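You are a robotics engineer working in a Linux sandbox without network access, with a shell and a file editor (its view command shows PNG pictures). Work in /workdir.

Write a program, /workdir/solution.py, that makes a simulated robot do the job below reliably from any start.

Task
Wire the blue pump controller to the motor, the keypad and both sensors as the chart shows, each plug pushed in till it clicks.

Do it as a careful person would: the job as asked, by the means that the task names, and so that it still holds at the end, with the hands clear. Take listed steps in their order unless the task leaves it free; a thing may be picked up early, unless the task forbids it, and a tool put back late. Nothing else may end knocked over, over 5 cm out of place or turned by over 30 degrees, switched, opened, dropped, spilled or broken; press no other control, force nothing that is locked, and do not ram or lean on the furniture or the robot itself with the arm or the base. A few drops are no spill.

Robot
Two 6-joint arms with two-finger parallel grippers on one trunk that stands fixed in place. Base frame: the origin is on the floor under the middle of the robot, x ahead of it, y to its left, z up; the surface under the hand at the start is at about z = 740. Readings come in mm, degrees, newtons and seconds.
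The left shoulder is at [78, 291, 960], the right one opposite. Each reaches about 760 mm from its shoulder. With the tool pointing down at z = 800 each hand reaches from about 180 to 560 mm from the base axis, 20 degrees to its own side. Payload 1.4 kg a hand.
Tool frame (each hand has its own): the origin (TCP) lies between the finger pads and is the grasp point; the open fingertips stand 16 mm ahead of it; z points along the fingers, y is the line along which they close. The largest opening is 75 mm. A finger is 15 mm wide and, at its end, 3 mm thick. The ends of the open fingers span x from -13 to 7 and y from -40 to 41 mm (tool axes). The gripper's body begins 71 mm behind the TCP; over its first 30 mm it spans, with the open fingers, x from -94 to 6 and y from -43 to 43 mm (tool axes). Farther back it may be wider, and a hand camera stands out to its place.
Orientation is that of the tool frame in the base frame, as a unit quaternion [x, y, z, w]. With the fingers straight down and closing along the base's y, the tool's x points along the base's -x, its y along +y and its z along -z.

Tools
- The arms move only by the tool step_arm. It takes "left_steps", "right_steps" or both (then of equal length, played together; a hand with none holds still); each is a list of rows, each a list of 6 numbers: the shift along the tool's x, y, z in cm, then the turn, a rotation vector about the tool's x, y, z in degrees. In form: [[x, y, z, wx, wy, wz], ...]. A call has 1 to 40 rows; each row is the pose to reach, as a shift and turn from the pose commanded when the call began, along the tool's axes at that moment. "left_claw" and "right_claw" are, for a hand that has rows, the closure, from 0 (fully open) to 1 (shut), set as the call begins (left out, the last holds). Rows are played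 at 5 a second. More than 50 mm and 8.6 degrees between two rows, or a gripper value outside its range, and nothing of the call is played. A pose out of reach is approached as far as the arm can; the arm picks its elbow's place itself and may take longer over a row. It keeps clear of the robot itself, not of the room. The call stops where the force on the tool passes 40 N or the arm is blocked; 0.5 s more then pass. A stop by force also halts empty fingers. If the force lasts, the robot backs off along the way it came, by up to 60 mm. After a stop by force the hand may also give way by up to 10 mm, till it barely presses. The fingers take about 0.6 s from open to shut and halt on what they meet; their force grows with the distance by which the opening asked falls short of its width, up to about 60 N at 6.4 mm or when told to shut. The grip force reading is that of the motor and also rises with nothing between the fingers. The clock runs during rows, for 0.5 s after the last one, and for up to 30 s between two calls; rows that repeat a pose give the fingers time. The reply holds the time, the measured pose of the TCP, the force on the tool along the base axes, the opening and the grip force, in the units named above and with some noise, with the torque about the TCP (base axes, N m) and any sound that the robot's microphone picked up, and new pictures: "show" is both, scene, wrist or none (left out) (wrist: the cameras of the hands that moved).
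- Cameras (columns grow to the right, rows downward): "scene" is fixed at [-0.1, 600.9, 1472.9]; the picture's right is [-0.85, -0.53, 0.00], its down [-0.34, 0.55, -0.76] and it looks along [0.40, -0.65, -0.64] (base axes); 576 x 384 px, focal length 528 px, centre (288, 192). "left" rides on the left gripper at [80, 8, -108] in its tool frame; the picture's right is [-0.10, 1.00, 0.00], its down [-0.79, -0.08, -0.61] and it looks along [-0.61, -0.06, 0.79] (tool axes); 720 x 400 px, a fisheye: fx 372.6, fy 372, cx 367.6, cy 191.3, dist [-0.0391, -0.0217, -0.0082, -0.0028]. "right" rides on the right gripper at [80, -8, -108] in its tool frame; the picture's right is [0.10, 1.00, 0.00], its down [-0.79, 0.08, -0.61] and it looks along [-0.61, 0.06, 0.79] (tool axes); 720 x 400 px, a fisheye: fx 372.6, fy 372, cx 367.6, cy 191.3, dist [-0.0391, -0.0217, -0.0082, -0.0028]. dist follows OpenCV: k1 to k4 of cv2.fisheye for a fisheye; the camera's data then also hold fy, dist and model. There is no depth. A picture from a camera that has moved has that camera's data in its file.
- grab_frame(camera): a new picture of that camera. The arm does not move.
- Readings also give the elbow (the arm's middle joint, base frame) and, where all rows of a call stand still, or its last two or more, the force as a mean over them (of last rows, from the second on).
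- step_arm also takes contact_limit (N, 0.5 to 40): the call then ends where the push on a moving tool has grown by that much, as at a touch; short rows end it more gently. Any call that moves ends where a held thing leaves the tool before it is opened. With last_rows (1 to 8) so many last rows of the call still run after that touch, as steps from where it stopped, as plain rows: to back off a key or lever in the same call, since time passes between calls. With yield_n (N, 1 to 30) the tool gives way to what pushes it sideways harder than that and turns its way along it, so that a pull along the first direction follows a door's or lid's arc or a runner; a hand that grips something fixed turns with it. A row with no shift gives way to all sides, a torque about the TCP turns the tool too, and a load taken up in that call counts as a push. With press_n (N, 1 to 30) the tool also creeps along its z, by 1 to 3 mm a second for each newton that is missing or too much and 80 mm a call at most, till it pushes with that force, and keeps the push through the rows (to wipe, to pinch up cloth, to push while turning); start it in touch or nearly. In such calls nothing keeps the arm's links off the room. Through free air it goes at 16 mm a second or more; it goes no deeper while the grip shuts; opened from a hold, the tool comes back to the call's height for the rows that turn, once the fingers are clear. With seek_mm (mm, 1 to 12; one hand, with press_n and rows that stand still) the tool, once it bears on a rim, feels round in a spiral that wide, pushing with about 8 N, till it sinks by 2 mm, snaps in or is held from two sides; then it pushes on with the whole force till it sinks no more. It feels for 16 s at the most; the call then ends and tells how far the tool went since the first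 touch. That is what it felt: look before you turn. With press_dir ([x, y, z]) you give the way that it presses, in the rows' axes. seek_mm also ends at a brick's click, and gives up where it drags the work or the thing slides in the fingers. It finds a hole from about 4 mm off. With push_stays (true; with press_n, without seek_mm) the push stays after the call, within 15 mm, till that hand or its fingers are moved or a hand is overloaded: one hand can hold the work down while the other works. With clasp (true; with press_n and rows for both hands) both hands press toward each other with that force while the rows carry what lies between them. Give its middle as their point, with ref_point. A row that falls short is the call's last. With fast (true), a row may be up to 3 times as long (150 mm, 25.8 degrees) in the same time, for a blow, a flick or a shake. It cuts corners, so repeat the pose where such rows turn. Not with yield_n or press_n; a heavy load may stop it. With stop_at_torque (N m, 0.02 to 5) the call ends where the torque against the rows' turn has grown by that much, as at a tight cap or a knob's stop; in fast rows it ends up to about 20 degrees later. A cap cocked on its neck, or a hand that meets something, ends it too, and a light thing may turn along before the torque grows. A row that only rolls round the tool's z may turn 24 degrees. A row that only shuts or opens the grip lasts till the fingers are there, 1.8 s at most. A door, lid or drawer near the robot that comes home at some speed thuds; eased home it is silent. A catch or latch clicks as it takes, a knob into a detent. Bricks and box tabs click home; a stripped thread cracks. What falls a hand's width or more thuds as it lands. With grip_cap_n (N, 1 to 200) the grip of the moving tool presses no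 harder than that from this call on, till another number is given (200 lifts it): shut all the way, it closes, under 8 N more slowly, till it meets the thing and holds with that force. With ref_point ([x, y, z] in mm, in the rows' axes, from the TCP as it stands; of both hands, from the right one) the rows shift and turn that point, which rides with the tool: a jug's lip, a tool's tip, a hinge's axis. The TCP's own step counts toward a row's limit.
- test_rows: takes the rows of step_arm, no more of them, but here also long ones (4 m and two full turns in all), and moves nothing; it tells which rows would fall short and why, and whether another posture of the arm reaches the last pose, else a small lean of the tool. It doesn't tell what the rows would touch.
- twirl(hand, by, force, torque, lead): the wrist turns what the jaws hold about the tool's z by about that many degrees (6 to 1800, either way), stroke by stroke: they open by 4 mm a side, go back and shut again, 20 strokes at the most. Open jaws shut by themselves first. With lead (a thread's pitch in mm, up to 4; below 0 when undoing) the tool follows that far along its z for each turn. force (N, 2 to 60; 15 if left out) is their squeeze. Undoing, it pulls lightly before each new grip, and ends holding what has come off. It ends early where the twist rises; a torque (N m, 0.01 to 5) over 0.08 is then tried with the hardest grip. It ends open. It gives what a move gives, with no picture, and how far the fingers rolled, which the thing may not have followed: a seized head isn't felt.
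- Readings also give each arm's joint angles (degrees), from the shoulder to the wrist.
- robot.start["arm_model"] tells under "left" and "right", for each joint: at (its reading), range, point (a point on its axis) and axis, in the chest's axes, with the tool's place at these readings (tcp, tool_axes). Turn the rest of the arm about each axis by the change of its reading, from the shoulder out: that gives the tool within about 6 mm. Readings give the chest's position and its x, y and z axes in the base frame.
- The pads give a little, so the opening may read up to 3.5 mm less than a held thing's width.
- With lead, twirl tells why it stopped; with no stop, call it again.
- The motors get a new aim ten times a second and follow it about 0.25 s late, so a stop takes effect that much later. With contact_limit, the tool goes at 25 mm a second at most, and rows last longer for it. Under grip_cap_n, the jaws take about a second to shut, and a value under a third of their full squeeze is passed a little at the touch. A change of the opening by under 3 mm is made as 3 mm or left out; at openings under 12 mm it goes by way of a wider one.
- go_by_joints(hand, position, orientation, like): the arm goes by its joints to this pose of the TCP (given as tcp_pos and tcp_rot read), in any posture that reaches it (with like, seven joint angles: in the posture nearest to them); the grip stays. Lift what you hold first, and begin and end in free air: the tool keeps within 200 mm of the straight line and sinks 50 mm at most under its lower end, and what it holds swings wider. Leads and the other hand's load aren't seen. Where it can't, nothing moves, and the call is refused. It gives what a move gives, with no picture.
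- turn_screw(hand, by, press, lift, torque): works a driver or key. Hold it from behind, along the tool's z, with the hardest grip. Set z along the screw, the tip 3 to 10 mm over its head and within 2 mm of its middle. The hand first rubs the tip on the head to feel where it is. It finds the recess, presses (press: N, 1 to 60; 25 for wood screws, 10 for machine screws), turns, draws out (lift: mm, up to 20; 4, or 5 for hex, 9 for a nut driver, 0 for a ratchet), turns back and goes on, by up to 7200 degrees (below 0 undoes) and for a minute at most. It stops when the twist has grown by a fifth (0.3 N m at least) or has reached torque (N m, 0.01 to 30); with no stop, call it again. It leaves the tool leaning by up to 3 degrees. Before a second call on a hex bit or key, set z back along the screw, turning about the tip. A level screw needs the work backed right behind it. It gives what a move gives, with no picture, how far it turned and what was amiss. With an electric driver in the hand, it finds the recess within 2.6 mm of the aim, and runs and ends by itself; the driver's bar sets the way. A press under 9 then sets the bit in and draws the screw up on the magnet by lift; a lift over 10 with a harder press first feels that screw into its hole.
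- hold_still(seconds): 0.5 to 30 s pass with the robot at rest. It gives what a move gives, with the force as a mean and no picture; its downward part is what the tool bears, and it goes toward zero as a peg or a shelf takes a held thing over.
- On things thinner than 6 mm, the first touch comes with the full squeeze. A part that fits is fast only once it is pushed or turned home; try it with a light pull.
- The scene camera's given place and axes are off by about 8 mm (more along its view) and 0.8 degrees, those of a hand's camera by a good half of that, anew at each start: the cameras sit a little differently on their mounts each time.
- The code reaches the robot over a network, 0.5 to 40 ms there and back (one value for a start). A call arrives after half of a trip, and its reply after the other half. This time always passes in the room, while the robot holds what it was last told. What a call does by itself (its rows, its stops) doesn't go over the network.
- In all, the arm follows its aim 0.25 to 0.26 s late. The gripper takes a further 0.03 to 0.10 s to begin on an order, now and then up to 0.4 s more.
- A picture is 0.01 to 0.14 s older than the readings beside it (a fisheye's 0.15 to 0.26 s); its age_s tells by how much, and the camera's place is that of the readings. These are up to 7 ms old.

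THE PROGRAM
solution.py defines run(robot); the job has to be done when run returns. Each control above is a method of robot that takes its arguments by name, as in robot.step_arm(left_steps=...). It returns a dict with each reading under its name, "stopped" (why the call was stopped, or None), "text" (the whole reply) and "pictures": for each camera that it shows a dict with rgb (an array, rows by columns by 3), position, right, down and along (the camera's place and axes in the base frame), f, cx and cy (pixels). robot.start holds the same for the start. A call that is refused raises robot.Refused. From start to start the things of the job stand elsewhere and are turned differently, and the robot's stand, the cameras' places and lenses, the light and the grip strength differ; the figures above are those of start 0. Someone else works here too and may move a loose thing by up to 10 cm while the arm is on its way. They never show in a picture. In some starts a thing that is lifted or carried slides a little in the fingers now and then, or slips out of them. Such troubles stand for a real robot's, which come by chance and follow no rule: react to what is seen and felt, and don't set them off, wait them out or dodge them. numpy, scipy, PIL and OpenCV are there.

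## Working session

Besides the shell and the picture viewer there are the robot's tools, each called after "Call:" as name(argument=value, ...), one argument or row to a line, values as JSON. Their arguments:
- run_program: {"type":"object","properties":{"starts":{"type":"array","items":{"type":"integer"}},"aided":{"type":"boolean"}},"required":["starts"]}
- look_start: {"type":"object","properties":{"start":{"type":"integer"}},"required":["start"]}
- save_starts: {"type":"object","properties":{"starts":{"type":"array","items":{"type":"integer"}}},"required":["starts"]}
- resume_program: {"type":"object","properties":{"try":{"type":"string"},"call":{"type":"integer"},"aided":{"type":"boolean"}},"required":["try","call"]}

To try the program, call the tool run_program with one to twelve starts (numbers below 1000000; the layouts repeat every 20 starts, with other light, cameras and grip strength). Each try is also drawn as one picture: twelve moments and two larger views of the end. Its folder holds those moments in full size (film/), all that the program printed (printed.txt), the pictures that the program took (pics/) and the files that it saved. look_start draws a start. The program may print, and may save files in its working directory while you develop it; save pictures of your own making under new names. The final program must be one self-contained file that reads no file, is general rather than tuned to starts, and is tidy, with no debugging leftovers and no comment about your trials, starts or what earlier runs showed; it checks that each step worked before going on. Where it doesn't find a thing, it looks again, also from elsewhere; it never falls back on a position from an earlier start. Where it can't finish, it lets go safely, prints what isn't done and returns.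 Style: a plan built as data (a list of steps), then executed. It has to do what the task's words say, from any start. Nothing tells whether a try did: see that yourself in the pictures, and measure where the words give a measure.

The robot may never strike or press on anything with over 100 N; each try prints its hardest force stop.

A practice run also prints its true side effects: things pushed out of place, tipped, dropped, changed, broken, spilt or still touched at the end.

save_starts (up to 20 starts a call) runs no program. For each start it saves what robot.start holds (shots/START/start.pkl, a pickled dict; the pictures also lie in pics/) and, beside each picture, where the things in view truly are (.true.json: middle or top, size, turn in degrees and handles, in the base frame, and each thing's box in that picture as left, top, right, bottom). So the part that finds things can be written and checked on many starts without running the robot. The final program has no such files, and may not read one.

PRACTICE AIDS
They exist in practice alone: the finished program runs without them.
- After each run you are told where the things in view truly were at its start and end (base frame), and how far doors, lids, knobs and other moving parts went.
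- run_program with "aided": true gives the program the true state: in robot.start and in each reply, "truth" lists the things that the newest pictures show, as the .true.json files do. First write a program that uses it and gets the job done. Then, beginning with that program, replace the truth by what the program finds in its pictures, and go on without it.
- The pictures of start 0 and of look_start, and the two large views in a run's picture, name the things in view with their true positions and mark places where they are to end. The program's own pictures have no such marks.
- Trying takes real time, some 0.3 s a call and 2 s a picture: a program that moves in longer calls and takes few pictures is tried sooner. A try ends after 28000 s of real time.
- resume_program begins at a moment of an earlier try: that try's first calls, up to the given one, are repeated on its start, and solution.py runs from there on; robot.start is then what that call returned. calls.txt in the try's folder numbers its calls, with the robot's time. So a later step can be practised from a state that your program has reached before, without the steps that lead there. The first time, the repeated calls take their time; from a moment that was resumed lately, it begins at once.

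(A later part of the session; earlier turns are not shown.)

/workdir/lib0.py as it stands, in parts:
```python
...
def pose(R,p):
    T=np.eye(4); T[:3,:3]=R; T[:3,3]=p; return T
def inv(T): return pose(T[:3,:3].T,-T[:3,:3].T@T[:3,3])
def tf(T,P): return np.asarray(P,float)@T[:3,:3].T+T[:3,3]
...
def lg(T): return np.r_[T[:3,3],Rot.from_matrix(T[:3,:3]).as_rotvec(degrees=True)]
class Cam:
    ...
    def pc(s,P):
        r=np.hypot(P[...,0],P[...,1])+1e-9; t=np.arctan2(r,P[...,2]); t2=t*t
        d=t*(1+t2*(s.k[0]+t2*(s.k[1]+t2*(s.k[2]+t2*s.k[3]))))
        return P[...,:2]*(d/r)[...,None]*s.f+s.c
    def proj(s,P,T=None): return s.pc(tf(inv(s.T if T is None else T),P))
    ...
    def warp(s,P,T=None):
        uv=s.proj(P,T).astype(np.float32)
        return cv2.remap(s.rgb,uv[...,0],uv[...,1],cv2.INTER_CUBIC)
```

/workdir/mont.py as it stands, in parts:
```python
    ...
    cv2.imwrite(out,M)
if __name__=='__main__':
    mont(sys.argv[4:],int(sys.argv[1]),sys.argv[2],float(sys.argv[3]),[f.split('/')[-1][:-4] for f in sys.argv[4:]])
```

View /workdir/tmp/a.png

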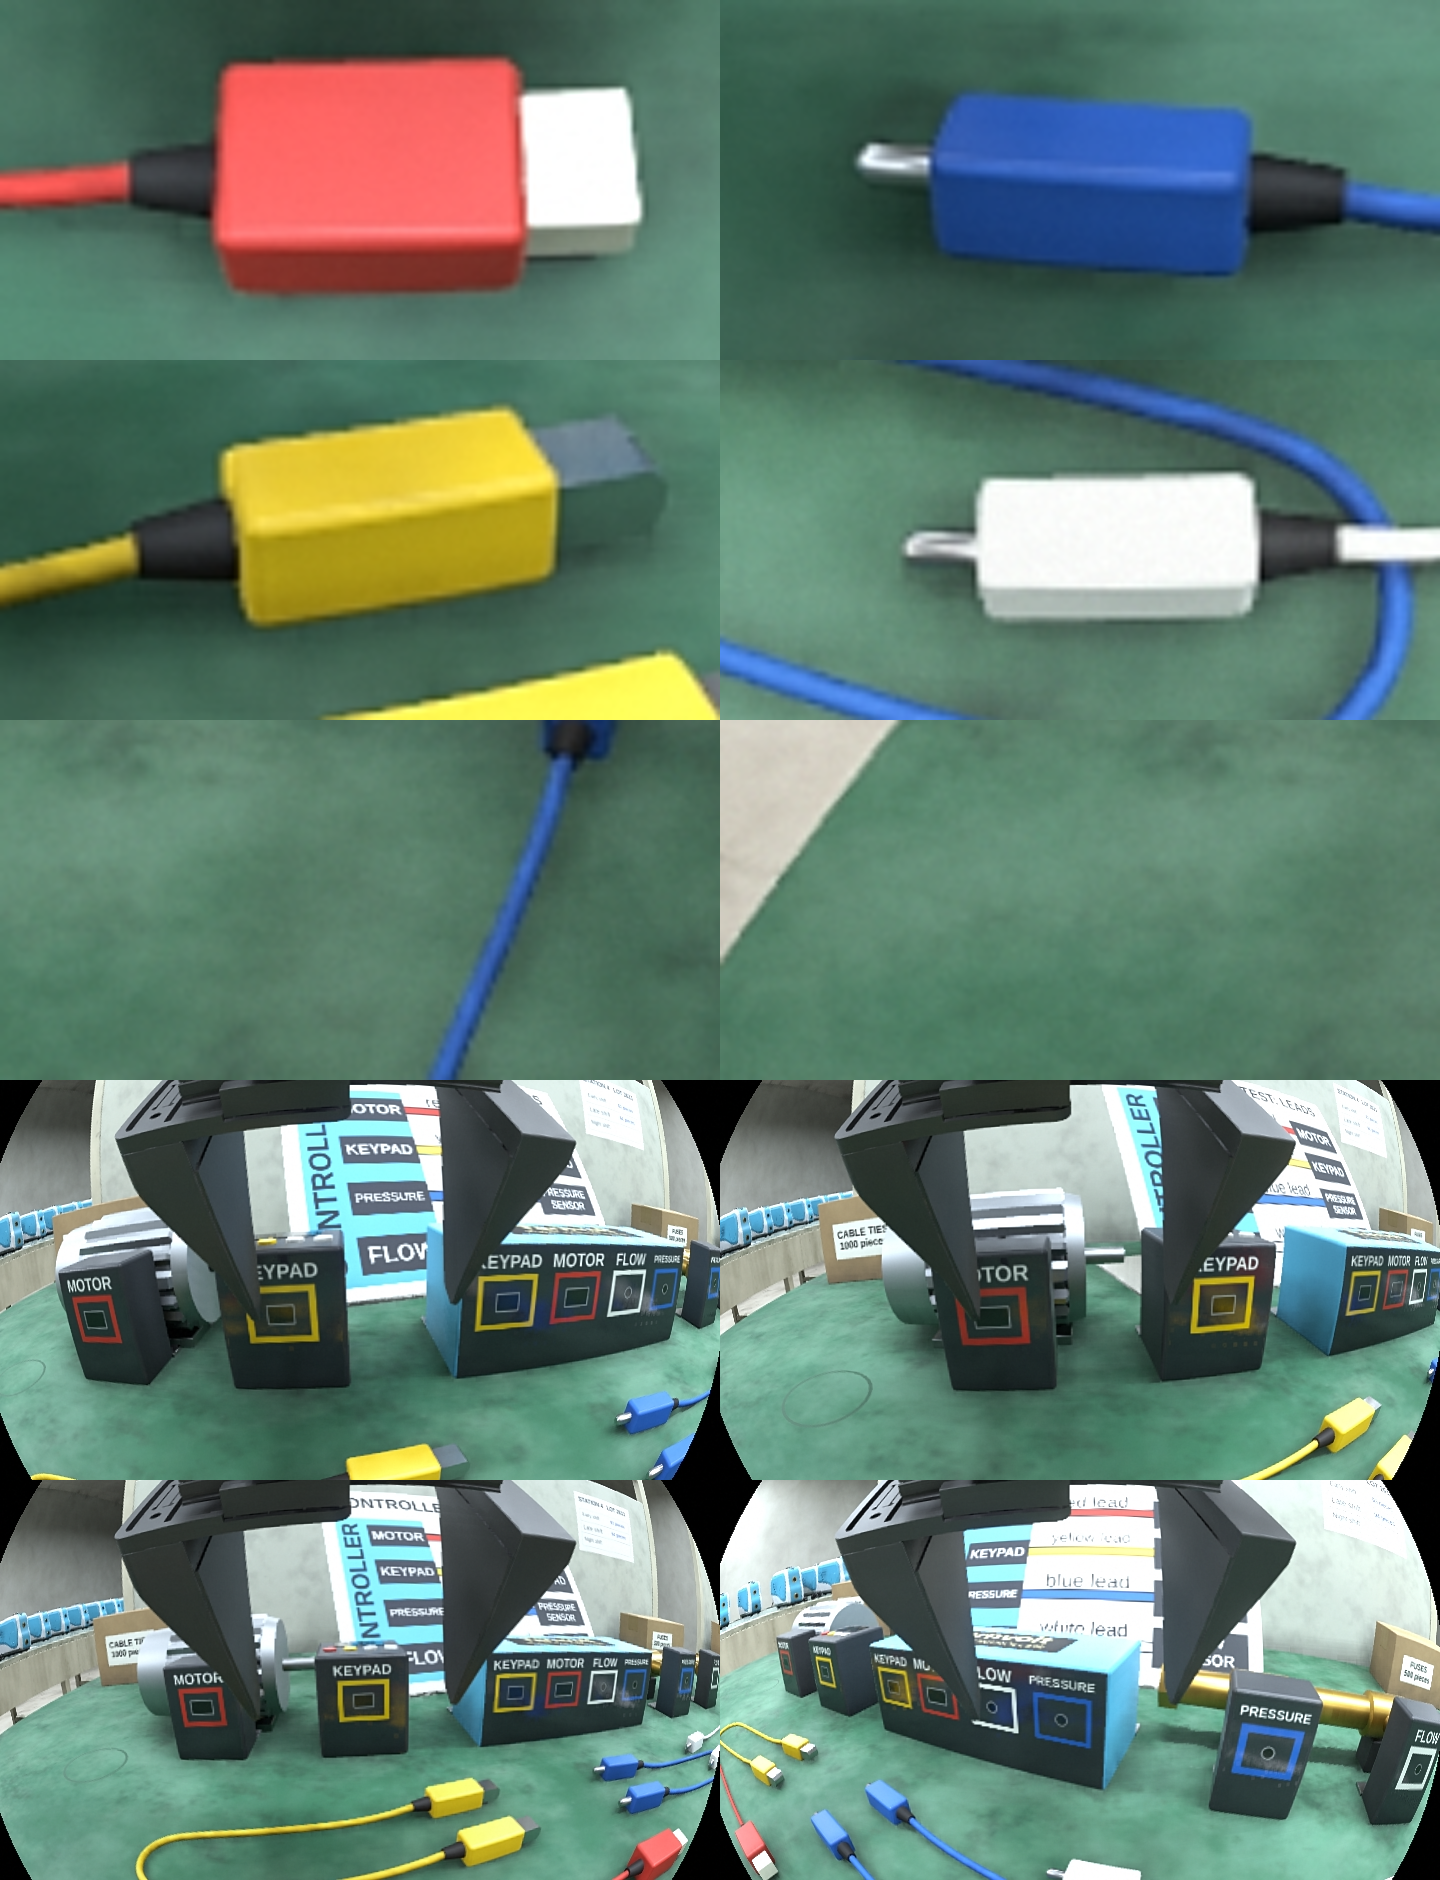

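```bash
cd /workdir; cat > solution.py <<'E'
import numpy as np, pickle, os, sys, time
from scipy.spatial.transform import Rotation as Rot
def toolR(yaw,tilt):
    R0=np.array([[-1,0,0],[0,1,0],[0,0,-1.]])
    return Rot.from_euler('z',yaw,degrees=True).as_matrix()@Rot.from_euler('y',-tilt,degrees=True).as_matrix()@R0
def run(robot):
    s=robot.start
    cmd={h:(np.array(s[h+'_tcp_pos']),Rot.from_quat(s[h+'_tcp_rot']).as_matrix()) for h in ('left','right')}
    log=[s]
    rng=np.random.default_rng(int(abs(s['left_tcp_pos'][0]*10)))
    def move(h,p,R,show='wrist',hold=2,**k):
        p0,R0=cmd[h]; d=R0.T@(np.array(p)-p0); w=Rot.from_matrix(R0.T@R).as_rotvec(degrees=True)
        n=int(max(np.linalg.norm(d)/40,np.linalg.norm(w)/8))+1
        rows=[list(d*i/n/10)+list(w*i/n) for i in range(1,n+1)]
        rows+=[rows[-1]]*hold
        r=robot.step_arm(**{h+'_steps':rows},show=show,**k)
        cmd[h]=(np.array(p,float),R)
        r['cmd']=(h,p,R)
        if r['stopped']: print(h,p,r['stopped'])
        log.append(r)
        return r
    T=s['truth']
    y0=np.mean([t['centre'][1] for t in T if t['name'] in('blue plug','yellow plug')])
    move('right',[300,-350,950],toolR(0,10),show='none')
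    for h,sg,cols in (('left',1,('red','yellow')),('right',-1,('white','blue'))):
        move(h,[400,y0+sg*150,930],toolR(0,10))
        move(h,[400,y0+sg*150,860],toolR(0,25))
        move(h,[400,y0+sg*20,860],toolR(0,25))
        for i in range(9):
            y=y0+sg*(rng.uniform(-30,100) if i<5 else rng.uniform(100,300))
            move(h,[rng.uniform(420,470),y,rng.uniform(805,830)],toolR(rng.uniform(-10,10),rng.uniform(30,38)))
        p=np.array([430,y0+sg*50,810.])
        move(h,p,toolR(0,35),show='none')
        for ax,st in ((0,2),(1,1),(2,1),(1,-1),(2,-1),(0,-2)):
            for i in range(7):
                p=p+np.eye(3)[ax]*st*1.5
                move(h,p,toolR(0,35),show='wrist' if i==6 else 'none',hold=0 if i<6 else 2)
        for t in T:
            if t['name'] in [c+' plug' for c in cols]:
                yaw=(t['yaw']+90+180)%360-180; c=np.array(t['centre'])
                R=toolR(yaw,35)
                p=c+[0,0,50]
                move(h,[p[0],p[1],860],R,show='none')
                move(h,p,R,**{h+'_claw':0.5})
        move(h,[p[0],p[1],880],R,show='none',**{h+'_claw':0})
        move(h,[330,sg*330,950],toolR(0,10),show='none')
    pickle.dump(log,open('log.pkl','wb'))
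E
```

```text
(no output)
```

Call:
run_program(
  starts=[0,1,4,13],
  aided=true,
)

```text
start 0: the program ran to its end; ended at 145 s after 131 calls; force stops 0; side effects: none; picture: runs/004_start0/film.png
truly, at the start (base frame, mm): red lead middle [351.0, 233.0, 742.0]; red plug middle [323.0, 103.0, 748.0], turned 177.0 degrees; red plug middle [367.0, 101.0, 748.0], turned 177.0 degrees; yellow lead middle [426.0, 293.0, 743.0]; yellow plug middle [422.0, 184.0, 747.0], turned -170.0 degrees; yellow plug middle [465.0, 192.0, 747.0], turned -170.0 degrees; blue lead middle [426.0, -41.0, 743.0]; blue plug middle [421.0, 66.0, 747.0], turned -9.0 degrees; blue plug middle [465.0, 59.0, 747.0], turned -10.0 degrees; white lead middle [455.0, -206.0, 743.0]; white plug middle [421.0, -78.0, 747.0], turned 6.0 degrees; white plug middle [465.0, -74.0, 747.0], turned 5.0 degrees
truly, at the end (base frame, mm): red lead middle [351.0, 233.0, 742.0]; red plug middle [323.0, 103.0, 748.0], turned 177.0 degrees; red plug middle [367.0, 101.0, 748.0], turned 177.0 degrees; yellow lead middle [426.0, 293.0, 743.0]; yellow plug middle [422.0, 184.0, 747.0], turned -170.0 degrees; yellow plug middle [465.0, 192.0, 747.0], turned -170.0 degrees; blue lead middle [426.0, -41.0, 743.0]; blue plug middle [421.0, 66.0, 747.0], turned -9.0 degrees; blue plug middle [465.0, 59.0, 747.0], turned -10.0 degrees; white lead middle [455.0, -206.0, 743.0]; white plug middle [421.0, -78.0, 747.0], turned 6.0 degrees; white plug middle [465.0, -74.0, 747.0], turned 5.0 degrees

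start 1: the program ran to its end; ended at 144 s after 131 calls; force stops 0; side effects: none; picture: runs/004_start1/film.png
truly, at the start (base frame, mm): red lead middle [257.0, 322.0, 741.0]; red plug middle [309.0, 200.0, 748.0], turned -147.0 degrees; red plug middle [346.0, 224.0, 748.0], turned -147.0 degrees; yellow lead middle [498.0, 180.0, 743.0]; yellow plug middle [436.0, 94.0, 747.0], turned 151.0 degrees; yellow plug middle [474.0, 72.0, 747.0], turned 151.0 degrees; blue lead middle [406.0, -157.0, 743.0]; blue plug middle [398.0, -50.0, 747.0], turned -7.0 degrees; blue plug middle [442.0, -56.0, 747.0], turned -7.0 degrees; white lead middle [320.0, -84.0, 742.0]; white plug middle [293.0, 45.0, 747.0], turned 2.0 degrees; white plug middle [337.0, 47.0, 747.0], turned 2.0 degrees
truly, at the end (base frame, mm): red lead middle [257.0, 322.0, 741.0]; red plug middle [309.0, 200.0, 748.0], turned -147.0 degrees; red plug middle [346.0, 224.0, 748.0], turned -147.0 degrees; yellow lead middle [498.0, 180.0, 743.0]; yellow plug middle [436.0, 94.0, 747.0], turned 151.0 degrees; yellow plug middle [474.0, 72.0, 747.0], turned 151.0 degrees; blue lead middle [406.0, -157.0, 743.0]; blue plug middle [398.0, -50.0, 747.0], turned -7.0 degrees; blue plug middle [442.0, -56.0, 747.0], turned -7.0 degrees; white lead middle [320.0, -84.0, 742.0]; white plug middle [293.0, 45.0, 747.0], turned 2.0 degrees; white plug middle [337.0, 47.0, 747.0], turned 2.0 degrees

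start 4: the program ran to its end; ended at 144 s after 131 calls; force stops 0; side effects: none; picture: runs/004_start4/film.png
truly, at the start (base frame, mm): red lead middle [329.0, 218.0, 744.0]; red plug middle [257.0, 105.0, 748.0], turned 156.0 degrees; red plug middle [297.0, 89.0, 749.0], turned 159.0 degrees; yellow lead middle [348.0, 112.0, 743.0]; yellow plug middle [338.0, 4.0, 747.0], turned -173.0 degrees; yellow plug middle [381.0, 9.0, 747.0], turned -174.0 degrees; blue lead middle [447.0, -262.0, 743.0]; blue plug middle [388.0, -172.0, 747.0], turned 22.0 degrees; blue plug middle [428.0, -156.0, 747.0], turned 22.0 degrees; white lead middle [342.0, -218.0, 742.0]; white plug middle [276.0, -104.0, 747.0], turned 21.0 degrees; white plug middle [317.0, -89.0, 747.0], turned 21.0 degrees
truly, at the end (base frame, mm): red lead middle [329.0, 218.0, 744.0]; red plug middle [257.0, 105.0, 748.0], turned 156.0 degrees; red plug middle [297.0, 89.0, 749.0], turned 159.0 degrees; yellow lead middle [348.0, 112.0, 743.0]; yellow plug middle [338.0, 4.0, 747.0], turned -173.0 degrees; yellow plug middle [381.0, 9.0, 747.0], turned -174.0 degrees; blue lead middle [447.0, -262.0, 743.0]; blue plug middle [388.0, -172.0, 747.0], turned 22.0 degrees; blue plug middle [428.0, -156.0, 747.0], turned 22.0 degrees; white lead middle [342.0, -218.0, 742.0]; white plug middle [276.0, -104.0, 747.0], turned 21.0 degrees; white plug middle [317.0, -89.0, 747.0], turned 21.0 degrees

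start 13: the program ran to its end; ended at 147 s after 131 calls; force stops 0; side effects: none; picture: runs/004_start13/film.png
truly, at the start (base frame, mm): red lead middle [327.0, 144.0, 742.0]; red plug middle [266.0, 26.0, 748.0], turned 162.0 degrees; red plug middle [308.0, 12.0, 748.0], turned 162.0 degrees; yellow lead middle [376.0, 32.0, 743.0]; yellow plug middle [391.0, -76.0, 747.0], turned -161.0 degrees; yellow plug middle [432.0, -61.0, 747.0], turned -161.0 degrees; blue lead middle [432.0, -370.0, 743.0]; blue plug middle [413.0, -265.0, 747.0], turned -1.0 degrees; blue plug middle [457.0, -266.0, 747.0], turned -1.0 degrees; white lead middle [287.0, -271.0, 742.0]; white plug middle [296.0, -139.0, 747.0], turned -13.0 degrees; white plug middle [339.0, -150.0, 747.0], turned -13.0 degrees
truly, at the end (base frame, mm): red lead middle [327.0, 144.0, 742.0]; red plug middle [266.0, 26.0, 748.0], turned 162.0 degrees; red plug middle [308.0, 12.0, 748.0], turned 162.0 degrees; yellow lead middle [376.0, 32.0, 743.0]; yellow plug middle [391.0, -76.0, 747.0], turned -161.0 degrees; yellow plug middle [432.0, -61.0, 747.0], turned -161.0 degrees; blue lead middle [432.0, -370.0, 743.0]; blue plug middle [413.0, -265.0, 747.0], turned -1.0 degrees; blue plug middle [457.0, -266.0, 747.0], turned -1.0 degrees; white lead middle [287.0, -271.0, 742.0]; white plug middle [296.0, -139.0, 747.0], turned -13.0 degrees; white plug middle [339.0, -150.0, 747.0], turned -13.0 degrees
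```

```bash
ls /workdir/runs
```

```text
002_start0
003_start0
004_start0
004_start1
004_start13
004_start4
```

```bash
cd /workdir; cat >> lib0.py <<'E'
np.set_printoptions(precision=2,suppress=True,linewidth=170)
J=[0,1,3,4,5,6]
class Kin:
    def __init__(s,start,h):
        m=start['arm_model'][h]; s.h=h
        s.q0=np.array(m['at'])[J]; s.pt=np.array(m['point'])[J]+[0,0,960]; s.ax=np.array(m['axis'])[J]; s.ax/=np.linalg.norm(s.ax,axis=1)[:,None]
        s.T0=pose(Rot.from_matrix(np.array(m['tool_axes']).T).as_matrix(),np.array(m['tcp'])+[0,0,960])
    def chain(s,q):
        T=np.eye(4);P=[];A=[]
        Rs=Rot.from_rotvec(s.ax*(q-s.q0)[:,None],degrees=True).as_matrix()
        for R,p,a in zip(Rs,s.pt,s.ax):
            P.append(tf(T,p));A.append(T[:3,:3]@a)
            T=T@pose(R,p-R@p)
        return T@s.T0,np.array(P),np.array(A)
    def fk(s,q): return s.chain(q)[0]
    def jac(s,q):
        T,P,A=s.chain(q); return np.vstack([np.cross(A,T[:3,3]-P).T*np.pi/180,A.T])
    def ik(s,T,q):
        q=np.array(q,float)
        for i in range(20):
            F=s.fk(q); e=np.r_[T[:3,3]-F[:3,3],Rot.from_matrix(T[:3,:3]@F[:3,:3].T).as_rotvec(degrees=True)]
            q+=np.clip(np.linalg.solve(s.jac(q),e),-20,20)
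            if abs(e).max()<1e-3:break
        return q
def tcp(r,h): return pose(Rot.from_quat(r[h+'_tcp_rot']).as_matrix(),r[h+'_tcp_pos'])
def qq(r,h): return np.array(r[h+'_joint angles'])[J]
E
cat > t3.py <<'E'
from lib0 import *
for st in (0,13):
  L=pickle.load(open(f'runs/004_start{st}/log.pkl','rb'))
  K={h:Kin(L[0],h) for h in ('left','right')}
  E=[];C=[]
  prev={h:qq(L[0],h) for h in K}
  for i,r in enumerate(L[1:]):
    h,p,R=r['cmd']; k=K[h]; q=qq(r,h); T=tcp(r,h)
    E.append(lg(inv(T)@k.fk(q)))
    qm=k.ik(T,q); qc=k.ik(pose(R,p),q)
    if st==0 and 1<=i<45: print(i,T[:3,3]-p,'e',qm-qc,'dq',qc-prev[h])
    prev[h]=qc
    if r['pictures'] and h=='left': C.append(lg(inv(T)@Cam(r['pictures'][h]).T))
  print(abs(np.array(E)).max(0),np.mean(C,0),np.std(C,0))
import glob
for i in range(0,20,3):
    s=pickle.load(open(f'shots/{i}/start.pkl','rb'))
    for h in ('left','right'):
        p=s['pictures'][h];print(p['f'],p['cx'],p['cy'],p['rgb'].shape,lg(inv(tcp(s,h))@Cam(p).T))
E
python3 t3.py
```

```text
1 [-2.4  -0.35  4.6 ] e [ 0.14 -1.06  0.31  0.33  0.19  0.35] dq [-23.5    6.44   9.69 -26.     0.89 -23.37]
2 [-1.1   0.05  0.5 ] e [-0.14 -0.09 -0.1   0.47 -0.23  0.27] dq [  0.58  -7.41  28.03 -35.57   1.24   0.21]
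3 [-0.9   0.65  3.  ] e [-0.2  -0.98  0.66 -0.33 -0.42 -0.17] dq [21.98  7.47 -9.69  4.51  8.96 20.22]
4 [-2.89  2.06  1.37] e [-0.05 -0.59  0.39  0.57  0.25  0.24] dq [ -5.56   9.68  -0.15 -16.72  -2.31  -9.79]
5 [-2.13  1.99 -4.93] e [-0.03  0.69 -0.12  0.46  0.43  0.19] dq [-4.52 -3.33  3.96 -6.03 -3.37 -7.26]
6 [-0.23  0.3   1.55] e [-0.04 -0.5   0.55 -0.51 -0.12 -0.26] dq [13.11  6.67 -8.19  8.22  6.52 13.18]
7 [-1.91  1.19 -5.59] e [-0.08  0.81 -0.06  0.09 -0.26 -0.27] dq [ 2.84 -3.17  8.74 -8.89  5.19  4.6 ]
8 [-2.09  0.32 -2.79] e [ 0.06  0.18  0.34 -0.16 -0.09 -0.14] dq [-7.16  0.79 -5.33  4.79  1.66  2.27]
9 [ 0.81 -0.6  -1.96] e [ 0.21  0.59 -0.4   0.12  0.48  0.49] dq [-12.89  -7.39   8.31  -1.89 -11.79 -16.89]
10 [-1.85 -0.35  0.77] e [ 0.21 -0.54  0.65 -0.31  0.45  0.27] dq [-13.74   1.57  -0.22   0.48  -8.3  -13.03]
11 [ 1.2  -0.    4.14] e [-0.06 -0.65  0.06 -0.02 -0.18 -0.17] dq [ 2.36  0.15  0.66 -4.88  4.52  6.86]
12 [-0.12  0.67 -2.44] e [ 0.12  0.25  0.45 -1.    0.61  0.4 ] dq [-22.14  -3.85   5.     2.01 -18.92 -28.28]
13 [-1.1   0.25  3.2 ] e [-0.1  -1.    0.81 -0.51 -0.37 -0.31] dq [43.    3.05 -0.69 -3.73 28.25 42.17]
14 [-1.9   0.05  2.5 ] e [-0.04 -0.94  0.88 -0.48 -0.39 -0.23] dq [-0.19  0.47 -0.71  0.2  -0.1  -0.16]
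15 [-1.6  -0.65  2.8 ] e [ 0.05 -0.89  0.72 -0.34 -0.3  -0.04] dq [-0.19  0.47 -0.71  0.2  -0.1  -0.16]
16 [-1.8  -0.75  2.9 ] e [ 0.1  -0.98  0.91 -0.57 -0.23 -0.02] dq [-0.18  0.47 -0.72  0.21 -0.1  -0.16]
17 [-1.3  -0.15  2.9 ] e [ 0.03 -0.91  0.8  -0.49 -0.1   0.12] dq [-0.18  0.47 -0.72  0.21 -0.1  -0.15]
18 [-1.8  -0.95  3.2 ] e [ 0.19 -0.98  0.82 -0.41 -0.02  0.25] dq [-0.18  0.47 -0.73  0.22 -0.1  -0.15]
19 [-0.6  -0.75  3.1 ] e [ 0.15 -0.8   0.63 -0.47  0.13  0.28] dq [-0.17  0.47 -0.73  0.22 -0.1  -0.15]
20 [-0.3  -0.35  3.5 ] e [ 0.13 -0.81  0.53 -0.33  0.22  0.23] dq [-0.17  0.48 -0.74  0.23 -0.09 -0.15]
21 [-0.1  -0.15  3.3 ] e [ 0.03 -0.78  0.56 -0.44  0.06  0.18] dq [-0.23 -0.09  0.15 -0.1  -0.12 -0.19]
22 [ 0.1  -0.95  3.3 ] e [ 0.2  -0.68  0.38 -0.29  0.29  0.4 ] dq [-0.23 -0.09  0.15 -0.1  -0.13 -0.19]
23 [ 0.8  -0.55  3.1 ] e [ 0.08 -0.52  0.14 -0.13  0.19  0.33] dq [-0.23 -0.09  0.15 -0.1  -0.13 -0.19]
24 [ 0.7  -1.25  3.2 ] e [ 0.19 -0.51  0.1  -0.08  0.22  0.31] dq [-0.23 -0.09  0.15 -0.1  -0.13 -0.2 ]
25 [ 1.3  -1.75  3.2 ] e [ 0.23 -0.39 -0.1  -0.    0.24  0.35] dq [-0.23 -0.09  0.15 -0.1  -0.13 -0.2 ]
26 [ 1.6  -1.35  2.9 ] e [ 0.13 -0.27 -0.27  0.17  0.14  0.29] dq [-0.23 -0.09  0.14 -0.09 -0.13 -0.2 ]
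27 [ 1.9  -1.45  2.8 ] e [ 0.13 -0.2  -0.34  0.18  0.14  0.29] dq [-0.23 -0.09  0.14 -0.09 -0.13 -0.2 ]
28 [ 1.6  -1.05  1.  ] e [ 0.12  0.07 -0.27 -0.03  0.21  0.28] dq [-0.   -0.23 -0.1   0.33 -0.   -0.  ]
29 [ 1.5  -0.75 -0.5 ] e [ 0.07  0.3  -0.23 -0.2   0.15  0.25] dq [-0.   -0.23 -0.1   0.33  0.   -0.  ]
30 [ 0.5  -0.05 -2.3 ] e [-0.01  0.43  0.05 -0.48  0.07  0.21] dq [ 0.   -0.23 -0.1   0.33  0.    0.  ]
31 [-0.3   0.45 -3.7 ] e [-0.03  0.59  0.11 -0.46  0.1   0.21] dq [ 0.   -0.23 -0.11  0.33  0.    0.  ]
32 [-1.2   0.35 -4.9 ] e [ 0.05  0.74  0.1  -0.32  0.15  0.18] dq [ 0.   -0.22 -0.11  0.33  0.   -0.  ]
33 [-1.7   0.95 -5.5 ] e [-0.02  0.71  0.32 -0.53  0.11  0.12] dq [-0.   -0.22 -0.11  0.33 -0.   -0.  ]
34 [-2.4   0.95 -6.4 ] e [ 0.06  0.79  0.4  -0.54  0.23  0.18] dq [ 0.   -0.22 -0.11  0.33  0.    0.  ]
35 [-2.8   1.55 -6.4 ] e [-0.07  0.67  0.61 -0.68  0.02 -0.01] dq [ 0.23  0.09 -0.14  0.09  0.13  0.2 ]
36 [-2.6   2.45 -6.  ] e [-0.22  0.58  0.62 -0.64 -0.1  -0.25] dq [ 0.23  0.09 -0.14  0.09  0.13  0.2 ]
37 [-1.6   2.35 -4.9 ] e [-0.29  0.52  0.45 -0.56 -0.21 -0.3 ] dq [ 0.23  0.09 -0.15  0.09  0.13  0.2 ]
38 [-1.8   1.95 -4.5 ] e [-0.27  0.42  0.48 -0.53 -0.34 -0.37] dq [ 0.23  0.09 -0.15  0.09  0.13  0.2 ]
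39 [-1.2   2.05 -3.7 ] e [-0.38  0.37  0.34 -0.39 -0.54 -0.54] dq [ 0.23  0.09 -0.15  0.09  0.13  0.19]
40 [-1.6   1.75 -3.6 ] e [-0.34  0.22  0.6  -0.68 -0.58 -0.51] dq [ 0.23  0.09 -0.15  0.09  0.13  0.19]
41 [-1.    2.55 -2.7 ] e [-0.49  0.14  0.47 -0.49 -0.67 -0.64] dq [ 0.23  0.1  -0.15  0.1   0.12  0.19]
42 [-1.5   1.05 -1.3 ] e [-0.23 -0.05  0.34 -0.12 -0.53 -0.42] dq [-0.    0.22  0.11 -0.33 -0.   -0.  ]
43 [-1.3   1.25  0.1 ] e [-0.22 -0.21  0.16  0.26 -0.38 -0.32] dq [ 0.    0.22  0.11 -0.33  0.    0.  ]
44 [-1.3   0.95  1.7 ] e [-0.16 -0.47  0.13  0.45 -0.31 -0.29] dq [-0.    0.22  0.11 -0.33 -0.   -0.  ]
[0.83 0.76 0.72 0.17 0.16 0.16] [  80.28    7.58 -107.43  -28.5   -31.3    91.74] [0.23 0.21 0.18 0.06 0.04 0.05]
[0.86 0.61 0.7  0.2  0.15 0.16] [  80.46    7.91 -107.37  -28.47  -31.39   91.67] [0.17 0.31 0.15 0.08 0.06 0.04]
372.6 367.6 191.3 (400, 720, 3) [  80.35    7.39 -107.03  -28.55  -31.28   91.63]
372.6 367.6 191.3 (400, 720, 3) [  80.01   -8.08 -106.92  -30.63  -27.67   81.05]
372.6 367.6 191.3 (400, 720, 3) [  80.16    7.78 -107.3   -28.47  -31.43   91.85]
372.6 367.6 191.3 (400, 720, 3) [  79.92   -8.1  -107.15  -30.55  -27.72   81.13]
372.6 367.6 191.3 (400, 720, 3) [  80.11    7.77 -107.27  -28.41  -31.36   91.68]
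372.6 367.6 191.3 (400, 720, 3) [  79.89   -8.11 -106.95  -30.61  -27.64   81.07]
372.6 367.6 191.3 (400, 720, 3) [  79.74    8.1  -107.19  -28.43  -31.46   91.72]
372.6 367.6 191.3 (400, 720, 3) [  79.93   -7.67 -107.04  -30.61  -27.76   81.1 ]
372.6 367.6 191.3 (400, 720, 3) [  79.59    7.43 -107.14  -28.59  -31.4    91.73]
372.6 367.6 191.3 (400, 720, 3) [  79.68   -8.25 -106.96  -30.75  -27.78   81.01]
372.6 367.6 191.3 (400, 720, 3) [  79.93    7.56 -107.33  -28.34  -31.38   91.67]
372.6 367.6 191.3 (400, 720, 3) [  79.93   -7.91 -107.07  -30.48  -27.74   81.05]
372.6 367.6 191.3 (400, 720, 3) [  80.11    7.62 -107.23  -28.43  -31.36   91.77]
372.6 367.6 191.3 (400, 720, 3) [  79.78   -7.68 -107.24  -30.46  -27.63   81.24]
```

Call:
save_starts(
  starts=[20,21,22,23,24,25,26,27,28,29,30,31,32,33,34,35,36,37,38,39],
)

```text
shots/20: start.pkl, pics/000_scene.true.json, pics/000_right.true.json, pics/000_left.true.json
shots/21: start.pkl, pics/000_scene.true.json, pics/000_right.true.json, pics/000_left.true.json
shots/22: start.pkl, pics/000_scene.true.json, pics/000_right.true.json, pics/000_left.true.json
shots/23: start.pkl, pics/000_scene.true.json, pics/000_right.true.json, pics/000_left.true.json
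shots/24: start.pkl, pics/000_scene.true.json, pics/000_right.true.json, pics/000_left.true.json
shots/25: start.pkl, pics/000_scene.true.json, pics/000_right.true.json, pics/000_left.true.json
shots/26: start.pkl, pics/000_scene.true.json, pics/000_right.true.json, pics/000_left.true.json
shots/27: start.pkl, pics/000_scene.true.json, pics/000_right.true.json, pics/000_left.true.json
shots/28: start.pkl, pics/000_scene.true.json, pics/000_right.true.json, pics/000_left.true.json
shots/29: start.pkl, pics/000_scene.true.json, pics/000_right.true.json, pics/000_left.true.json
shots/30: start.pkl, pics/000_scene.true.json, pics/000_right.true.json, pics/000_left.true.json
shots/31: start.pkl, pics/000_scene.true.json, pics/000_right.true.json, pics/000_left.true.json
shots/32: start.pkl, pics/000_scene.true.json, pics/000_right.true.json, pics/000_left.true.json
shots/33: start.pkl, pics/000_scene.true.json, pics/000_right.true.json, pics/000_left.true.json
shots/34: start.pkl, pics/000_scene.true.json, pics/000_right.true.json, pics/000_left.true.json
shots/35: start.pkl, pics/000_scene.true.json, pics/000_right.true.json, pics/000_left.true.json
shots/36: start.pkl, pics/000_scene.true.json, pics/000_right.true.json, pics/000_left.true.json
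shots/37: start.pkl, pics/000_scene.true.json, pics/000_right.true.json, pics/000_left.true.json
shots/38: start.pkl, pics/000_scene.true.json, pics/000_right.true.json, pics/000_left.true.json
shots/39: start.pkl, pics/000_scene.true.json, pics/000_right.true.json, pics/000_left.true.json
```

```bash
cd /workdir; cat > t4.py <<'E'
from lib0 import *
import json
for i in list(range(0,40,1)):
    s=pickle.load(open(f'shots/{i}/start.pkl','rb'))
    for h in ('left','right'):
        if (i+(h=='left'))%2: continue
        a=s['pictures'][h]['rgb'].astype(float)
        m=(a[...,1]>a[...,0]*1.15)&(a[...,1]>a[...,2]*1.05)&(a[...,1]>35); m[200:]=0
        g=np.median(a[m],0)
        hp=a[...,1]-cv2.GaussianBlur(a[...,1],(0,0),1.5)
        out={}
        for t in json.load(open(f'shots/{i}/pics/000_{h}.true.json'))['things']:
            if 'plug' in t['name']:
                b=t['box']; x=(b[0]+b[2])//2;y=(b[1]+b[3])//2
                c=np.median(a[max(y-2,0):y+3,max(x-2,0):x+3].reshape(-1,3),0); k=t['name'][0]
                if k not in out or c.sum()>out[k].sum(): out[k]=c.astype(int)
        print(i,h[0],g.astype(int),'%.1f'%(np.median(abs(hp[m]))*1.48),' '.join(k+str(v) for k,v in sorted(out.items())))
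E
python3 t4.py
```

```text
0 r [ 98 143 119] 1.8 b[ 84 146 241] r[205  78  73] w[247 250 249] y[244 240 120]
1 l [ 91 129  96] 2.4 b[ 99 151 239] r[219  91  80] w[255 251 234] y[255 252 107]
2 r [ 90 127  98] 2.7 b[ 78 131 216] r[214  82  72] w[232 238 234] y[228 221  99]
3 l [64 96 74] 1.2 b[ 53  95 169] r[186  88  81] w[163 170 159] y[208 179  44]
4 r [ 79 114  90] 2.7 b[ 72 119 204] r[191  69  62] w[237 238 228] y[213 177  43]
5 l [ 88 124  93] 1.5 b[ 77 133 222] r[214  78  67] w[255 255 253] y[254 223  68]
6 r [109 156 127] 1.5 b[ 94 157 255] r[254  93  85] w[255 255 255] y[254 248  81]
7 l [104 131 100] 1.8 b[114 154 216] r[250  89  76] w[254 231 216] y[251 224 114]
8 r [ 92 124  97] 1.7 b[ 72 115 200] r[214  68  59] w[254 251 250] y[253 234 102]
9 l [ 74 107  82] 1.5 b[ 72 112 186] r[210  89  81] w[234 232 223] y[227 203  68]
10 r [112 156 122] 1.8 b[100 165 255] r[255 105  94] w[255 255 255] y[255 255 111]Traceback (most recent call last):
  File "/workdir/t4.py", line 14, in <module>
    b=t['box']; x=(b[0]+b[2])//2;y=(b[1]+b[3])//2
      ~^^^^^^^
KeyError: 'box'
```

```bash
cd /workdir; cat > vis0.py <<'E'
from lib0 import *
from scipy.ndimage import gaussian_filter1d
SZ=785.3
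DEV={'controller':[('yellow',75),('red',25),('white',-25),('blue',-75)],'motor':[('red',0)],'keypad':[('yellow',0)],'pressure':[('blue',0)],'flow':[('white',0)]}
HALF={'controller':98,'motor':22,'keypad':28,'pressure':20,'flow':20}
MIX=dict(yellow=(.6,.5,-.6),red=(1,-.5,-.3),white=(.33,.33,.33),blue=(-.5,-.2,1),green=(-.3,1,0),sky=(0,.5,.5))
RW,RH,RT=17.25,14.15,3.15
def devT(d): return pose(Rot.from_euler('z',d[2],degrees=True).as_matrix(),[d[0],d[1],SZ])
def dev_model(name):
    rows=[]
    def seg(a,b,n,c,k,w):
        a=np.array(a,float);b=np.array(b,float)
        for s in np.linspace(0,1,k): rows.append(np.r_[a+(b-a)*s,(b-a)/np.linalg.norm(b-a),n,MIX[c],w])
    for c,y in DEV[name]:
        for s in(-1,1):
            seg((0,y-RW+4,s*RH),(0,y+RW-4,s*RH),(0,0,1),c,10,RT)
            seg((0,y+s*RW,-RH+4),(0,y+s*RW,RH-4),(0,1,0),c,8,RT)
    h=HALF[name]
    seg((0,-h,-45.3),(0,h,-45.3),(0,0,-1),'green',int(h/2.5),0)
    if name=='controller': seg((0,-h,32.8),(0,h,32.8),(0,0,1),'sky',30,0)
    return np.array(rows)
MODEL={n:dev_model(n) for n in DEV}
def edges(c,T,M,rng):
    """T: model frame -> camera frame"""
    P=tf(T,M[:,:3]); u=c.pc(P); d=c.pc(P+M[:,3:6]@T[:3,:3].T*.1)-u
    n=np.stack([-d[:,1],d[:,0]],1); n/=np.linalg.norm(n,axis=1)[:,None]+1e-12
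    sc=((c.pc(P+M[:,6:9]@T[:3,:3].T*.1)-u)*n).sum(1)*10; n*=np.sign(sc)[:,None]; sc=abs(sc)
    hw=M[:,12]*sc/2
    step=.25; pad=np.ceil(hw.max()+4); s=np.arange(-rng-pad,rng+pad+.01,step)
    q=(u[:,None]+n[:,None]*s[:,None]).astype(np.float32)
    if not hasattr(c,'fl'): c.fl=c.rgb.astype(np.float32)
    pr=(cv2.remap(c.fl,q[...,0],q[...,1],cv2.INTER_CUBIC,borderMode=cv2.BORDER_REPLICATE)*M[:,None,9:12]).sum(-1)
    gr=(gaussian_filter1d(pr,3.2,axis=1,order=1)/step).astype(np.float32)
    o=np.arange(-rng,rng+.01,step); i=np.arange(len(M))
    def at(x): return cv2.remap(gr,((x-s[0])/step).astype(np.float32),np.broadcast_to(i[:,None],x.shape).astype(np.float32),cv2.INTER_LINEAR)
    hh=np.where(hw>0,np.maximum(hw,1.2),0)[:,None]
    up=at(o-hh); dn=-at(o+hh)
    score=np.where(hh>0,np.sqrt(np.clip(up,0,None)*np.clip(dn,0,None)),up)
    k=score.argmax(1); top=score.max(1); ok=(top>5)&(k>0)&(k<len(o)-1)&(u[:,0]>25)&(u[:,0]<695)&(u[:,1]>4)&(u[:,1]<395)&(P[:,2]>0)&(np.hypot(*(u-c.c).T)<345)&((hw==0)|(hw>.8))
    k=np.clip(k,1,len(o)-2); a,b,e=score[i,k-1],score[i,k],score[i,k+1]
    off=o[k]+step*.5*(a-e)/np.minimum(a-2*b+e,-1e-6)
    return u+n*off[:,None],n,ok,off
def ring_template(k,slope=0):
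    y,z=np.meshgrid(np.arange(-25*k,25*k+.1)/k,np.arange(-20*k,20*k+.1)/k); z=z-slope*y
    d=np.maximum(abs(y)-RW,abs(z)-RH); return np.clip((RT/2+.5-abs(d))/1.,0,1).astype(np.float32)
def find_rings(c,T=None):
    T=c.T if T is None else T
    out=[]
    ys=np.arange(T[1,3]+330,T[1,3]-330,-1.); zs=np.arange(SZ+50,SZ-50,-1.)
    y,z=np.meshgrid(ys,zs)
    for x in np.arange(460,640,12.):
        im=c.warp(np.stack([y*0+x,y,z],-1),T).astype(np.float32)
        R,G,B=im[...,0],im[...,1],im[...,2]
        F=dict(red=R-np.maximum(G,B),yellow=np.minimum(R,G)-B,blue=B-np.maximum(R,G*.8),white=im.min(-1)-.5*(im.max(-1)-im.min(-1)))
        for col,f in F.items():
            for sl in(-.1,0,.1):
                t=ring_template(1,sl)
                m=cv2.matchTemplate(f,t,cv2.TM_CCOEFF_NORMED); amp=cv2.matchTemplate(f,(t-t.mean())/((t-t.mean())**2).sum(),cv2.TM_CCORR)
                m[amp<20]=0
                for a,b in zip(*np.nonzero((m>.5)&(m==cv2.dilate(m,np.ones((15,15)))))):
                    out.append((m[a,b],col,np.array([x,ys[b+25],zs[a+20]]),amp[a,b]))
    out.sort(key=lambda o:-o[0]); keep=[]
    for o in out:
        u=c.proj(o[2],T)
        if all(np.linalg.norm(u-c.proj(k[2],T))>15 for k in keep): keep.append(o)
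    return keep
if __name__=='__main__':
    import time
    for st in (0,1,4,13):
        L=pickle.load(open(f'runs/004_start{st}/log.pkl','rb'))
        for i,h in ((3,'left'),(68,'right')):
            c=Cam(L[i]['pictures'][h]); t=time.time()
            print(st,h,L[i]['cmd'][1],' '.join(f'{o[1]}:{o[0]:.2f}{o[2].astype(int)}' for o in find_rings(c)),round(time.time()-t,2))
E
python3 vis0.py
```

```text
0 left [400, np.float64(275.25), 860] red:0.87[532  66 780] yellow:0.85[556 229 773] white:0.85[532  15 778] yellow:0.83[532 115 782] blue:0.79[520 -21 783] red:0.68[568 359 771] 0.51
0 right [400, np.float64(-24.75), 860] blue:0.89[544 -10 783] white:0.88[544  38 782] white:0.86[ 580 -272  766] yellow:0.85[544 139 781] yellow:0.81[544 266 780] blue:0.63[ 568 -136  771] red:0.56[556  95 775] 0.51
1 left [400, np.float64(165.0), 860] yellow:0.84[544 120 773] red:0.82[544 370 774] blue:0.82[544 -30 773] white:0.76[544  19 773] blue:0.51[ 520 -124  786] yellow:0.50[532 242 780] 0.47
1 right [400, np.float64(-135.0), 860] white:0.86[568  38 780] red:0.83[568  87 783] blue:0.82[ 568 -136  772] white:0.82[ 556 -263  772] yellow:0.78[568 135 785] 0.47
4 left [400, np.float64(71.25), 860] white:0.87[496 -90 794] red:0.79[496 268 768] red:0.79[496 -41 790] blue:0.77[ 496 -140  797] yellow:0.75[496 135 777] yellow:0.66[496   9 787] 0.55
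4 right [400, np.float64(-228.75), 860] blue:0.90[ 496 -110  785] red:0.88[496  -9 786] white:0.87[496 -60 785] yellow:0.84[496  40 787] blue:0.83[ 508 -232  774] white:0.83[ 508 -363  772] white:0.52[ 604 -284  769] 0.44
13 left [400, np.float64(-17.0), 860] white:0.89[ 508 -143  789] yellow:0.85[496  82 781] yellow:0.84[508 -40 782] blue:0.82[ 508 -193  793] red:0.80[496 210 773] blue:0.66[ 508 -313  800] red:0.59[496 -88 793] 0.44
13 right [400, np.float64(-317.0), 860] white:0.87[ 508 -113  778] red:0.84[508 -62 778] white:0.81[ 520 -419  773] blue:0.80[ 508 -164  779] blue:0.77[ 520 -287  772] yellow:0.75[496 -28 785] 0.43
```

```bash
cd /workdir; cat > t5.py <<'E'
from vis0 import *
import sys
NAMES=list(DEV)
def coarse(c,T,name,d,span=22):
    D=devT(d); w=110 if name=='controller' else 26
    ys=np.arange(w+span,-w-span-.1,-1.); zs=np.arange(20+span,-20-span-.1,-1.); y,z=np.meshgrid(ys,zs)
    im=c.warp(tf(D,np.stack([y*0,y,z],-1)),T).astype(np.float32)
    R,G,B=im[...,0],im[...,1],im[...,2]
    F=dict(red=R-np.maximum(G,B),yellow=np.minimum(R,G)-B,blue=B-np.maximum(R,G*.8),white=im.min(-1)-.5*(im.max(-1)-im.min(-1)))
    S=0;t=ring_template(1)
    for col,y0 in DEV[name]:
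        a=int(w-y0-25); S=S+cv2.GaussianBlur(cv2.matchTemplate(F[col][:,a:a+51+2*span],t,cv2.TM_CCOEFF_NORMED),(0,0),1)/len(DEV[name])
    a,b=np.unravel_index(S.argmax(),S.shape)
    return S.max(),np.array([0,span-b,span-a])
def analyse(path):
    L=pickle.load(open(path,'rb')); K={h:Kin(L[0],h) for h in('left','right')}
    views=[]
    for h,i0,i1 in(('left',2,56),('right',67,121)):
        dev={}; c=Cam(L[i0+1]['pictures'][h]); c2=Cam(L[i0+2]['pictures'][h])
        F=[f for f in find_rings(c)+find_rings(c2) if f[0]>.6]
        y0=np.mean([f[2][1]-dict(DEV['controller'])[f[1]] for f in max(([g for g in F if abs(g[2][1]-dict(DEV['controller'])[g[1]]-f[2][1]+dict(DEV['controller'])[f[1]])<15] for f in F),key=len)])
        corr=np.eye(4)
        ctl=[f for f in F if abs(f[2][1]-dict(DEV['controller'])[f[1]]-y0)<20]
        dev['controller']=np.array([np.mean([f[2][0] for f in ctl]),y0,0])
        for n in NAMES[1:]:
            g=[f for f in F if f[1]==DEV[n][0][0] and (f[2][1]-y0)*(1 if n in('motor','keypad') else -1)>110]
            if g: dev[n]=np.array([g[0][2][0],g[0][2][1],0])
        for i in range(i0+1,i1+1):
            if not L[i]['pictures']: continue
            c=Cam(L[i]['pictures'][h]); obs={}
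            for n,d in dev.items():
                Tc=corr@c.T; D=devT(d); P=tf(inv(Tc),D[:3,3])
                if np.degrees(np.arctan2(np.hypot(P[0],P[1]),P[2]))>50: continue
                s,sh=coarse(c,Tc,n,d)
                if s<.4: continue
                T=inv(Tc)@D@pose(np.eye(3),sh); M=MODEL[n]
                for rng in(6,5,4,3,2):
                    q,nn,ok,off=edges(c,T,M,rng)
                    f=lambda v:np.r_[((c.pc(tf(T@ex(v),M[:,:3]))-q)*nn).sum(1)[ok],v[3:]*.3,v[:3]*.05]
                    T=T@ex(least_squares(f,np.zeros(6),loss='cauchy',f_scale=max(.4,rng/5)).x)
                q,nn,ok,off=edges(c,T,M,2)
                if (ok&(abs(off)<.8)).mean()>.5: obs[n]=(q,nn,ok,T)
            if obs: views.append(dict(h=h,i=i,c=c,q=K[h].ik(tcp(L[i],h),qq(L[i],h)),obs=obs,r=L[i]))
    return K,views
if __name__=='__main__':
  out={}
  for st in(0,1,4,13):
    K,V=analyse(f'runs/004_start{st}/log.pkl')
    print(st,[(v['i'],''.join(n[0] for n in v['obs'])) for v in V])
    for v in V: v['c'].rgb=v['c'].fl=None; v['r']={k:x for k,x in v['r'].items() if k!='pictures'}
    out[st]=(K,V)
  pickle.dump(out,open('tmp/views.pkl','wb'))
E
time python3 t5.py
cat > t6.py <<'E'
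from vis0 import *
NAMES=list(DEV)
D=pickle.load(open('tmp/views.pkl','rb'))
def gn(f,x,it=8,fs=None):
    for k in range(it):
        r=f(x); Jm=np.array([(f(x+e*1e-3)-r)/1e-3 for e in np.eye(len(x))]).T
        w=1/(1+(r/1.)**2)
        x=x-np.linalg.solve(Jm.T@(Jm*w[:,None])+1e-6*np.eye(len(x)),Jm.T@(w*r))
    return x,Jm,w
out={}
for st,(K,V) in D.items():
    # map relative to the controller, free views
    v0={}
    for v in V:
        if 'controller' in v['obs']:
            for n,o in v['obs'].items(): v0.setdefault(n,[]).append(lg(inv(v['obs']['controller'][3])@o[3]))
    dev={n:np.median(a,0)[[0,1,5]] for n,a in v0.items()}; dev['controller']=np.zeros(3)
    for v in V:
        n=max(v['obs'],key=lambda n:n=='controller'); v['T']=devT(dev[n])@inv(v['obs'][n][3])
    def res(v,T,dv):
        return np.concatenate([((v['c'].proj(tf(devT(dv[n]),MODEL[n][:,:3]),T)-q)*nn).sum(1)[ok]/.4 for n,(q,nn,ok,_) in v['obs'].items()])
    for it in range(10):
        H=np.eye(12+6*len(V))*1e-4;g=np.zeros(len(H)); rs=[]
        for k,v in enumerate(V):
            f=lambda x:res(v,v['T']@ex(x[12:]),{n:dev[n]+(x[3*j-3:3*j] if j else 0) for j,n in enumerate(NAMES)})
            r=f(np.zeros(18)); Jm=np.array([(f(e*1e-3)-r)/1e-3 for e in np.eye(18)]).T; w=1/(1+(r/(1 if it>3 else 5))**2)
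            ix=np.r_[0:12,12+6*k:18+6*k]; H[np.ix_(ix,ix)]+=Jm.T@(Jm*w[:,None]); g[ix]+=Jm.T@(w*r); rs.append(r)
            v['H']=(Jm.T@(Jm*w[:,None]))[12:,12:]
        x=-np.linalg.solve(H,g)
        for j,n in enumerate(NAMES):
            if j: dev[n]=dev[n]+x[3*j-3:3*j]
        for k,v in enumerate(V): v['T']=v['T']@ex(x[12+6*k:18+6*k])
    print(st,dev,np.median(abs(np.concatenate(rs)))*.4)
    print('  sd',np.sqrt(np.diag(np.linalg.inv(V[3]['H']))))
    out[st]=(K,V,dev)
pickle.dump(out,open('tmp/views2.pkl','wb'))
E
time python3 t6.py
```

```text
0 [(3, 'cmk'), (4, 'cmkp'), (5, 'cmk'), (6, 'cmk'), (7, 'kp'), (8, 'mkp'), (9, 'mk'), (10, 'cmk'), (11, 'cmk'), (12, 'mk'), (13, 'cmk'), (21, 'cmk'), (28, 'cmk'), (35, 'cmk'), (42, 'cmk'), (49, 'cmk'), (56, 'cmk'), (68, 'ckpf'), (69, 'cmkp'), (70, 'cmkp'), (71, 'ckp'), (72, 'ckp'), (73, 'ckp'), (74, 'cmkp'), (75, 'ckp'), (76, 'cf'), (77, 'cpf'), (78, 'ckpf'), (86, 'cmkp'), (93, 'cmkp'), (100, 'cmkp'), (107, 'cmkp'), (114, 'ckp'), (121, 'ckp')]
1 [(3, 'cm'), (4, 'ckpf'), (5, 'ckp'), (6, 'ckp'), (7, 'ckp'), (8, 'cpf'), (9, 'ckp'), (10, 'cmk'), (11, 'cmk'), (12, 'cmk'), (13, 'cmk'), (21, 'ckp'), (28, 'ckp'), (35, 'ckp'), (42, 'ckp'), (49, 'ckp'), (56, 'ckp'), (68, 'kpf'), (69, 'kpf'), (70, 'kpf'), (71, 'kp'), (72, 'kf'), (73, 'kpf'), (74, 'pf'), (75, 'p'), (76, 'pf'), (77, 'pf'), (78, 'pf'), (86, 'kpf'), (93, 'kpf'), (100, 'kpf'), (107, 'kpf'), (114, 'kpf'), (121, 'kpf')]
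4 [(3, 'mk'), (4, 'kp'), (5, 'p'), (6, 'k'), (7, 'k'), (8, 'kp'), (9, 'p'), (10, 'mk'), (11, 'mk'), (12, 'mk'), (13, 'mk'), (21, 'kp'), (28, 'k'), (35, 'k'), (42, 'kp'), (49, 'kp'), (56, 'kp'), (68, 'cpf'), (69, 'ckpf'), (70, 'cp'), (71, 'kp'), (72, 'cpf'), (73, 'ckp'), (74, 'kp'), (75, 'pf'), (76, 'pf'), (77, 'cpf'), (78, 'cpf'), (86, 'cp'), (93, 'cp'), (100, 'cp'), (107, 'cp'), (114, 'cp'), (121, 'cp')]
13 [(3, 'mk'), (4, 'kp'), (5, 'p'), (6, 'kp'), (8, 'k'), (9, 'p'), (10, 'mk'), (11, 'mk'), (12, 'k'), (13, 'mk'), (21, 'kp'), (28, 'kp'), (35, 'kp'), (42, 'kp'), (49, 'kp'), (56, 'kp'), (68, 'cpf'), (69, 'ckpf'), (70, 'cpf'), (71, 'cpf'), (72, 'cp'), (73, 'cpf'), (74, 'cpf'), (75, 'pf'), (76, 'cpf'), (77, 'cpf'), (78, 'cpf'), (86, 'cpf'), (93, 'cpf'), (100, 'cpf'), (107, 'cpf'), (114, 'cpf'), (121, 'cf')]
0 {'controller': array([0., 0., 0.]), 'motor': array([ -0.08, 324.68,  -0.77]), 'keypad': array([ -0.02, 198.51,  -0.39]), 'pressure': array([   0.41, -197.85,    2.78]), 'flow': array([   0.44, -324.  ,    2.7 ])} 0.12629931213604642
  sd [0.17 0.47 0.09 0.11 0.03 0.02]
1 {'controller': array([0., 0., 0.]), 'motor': array([  0.03, 324.85,  -0.86]), 'keypad': array([  0.24, 198.54,  -0.24]), 'pressure': array([   0.45, -198.41,    2.61]), 'flow': array([   1.24, -326.81,    0.97])} 0.16229580674352245
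  sd [0.16 0.46 0.11 0.12 0.03 0.02]
real	0m22.098s
user	0m21.358s
sys	0m0.831s
Traceback (most recent call last):
  File "/workdir/t6.py", line 19, in <module>
    n=max(v['obs'],key=lambda n:n=='controller'); v['T']=devT(dev[n])@inv(v['obs'][n][3])
                                                              ~~~^^^
KeyError: 'motor'

real	0m2.440s
user	0m2.566s
sys	0m0.060s
```

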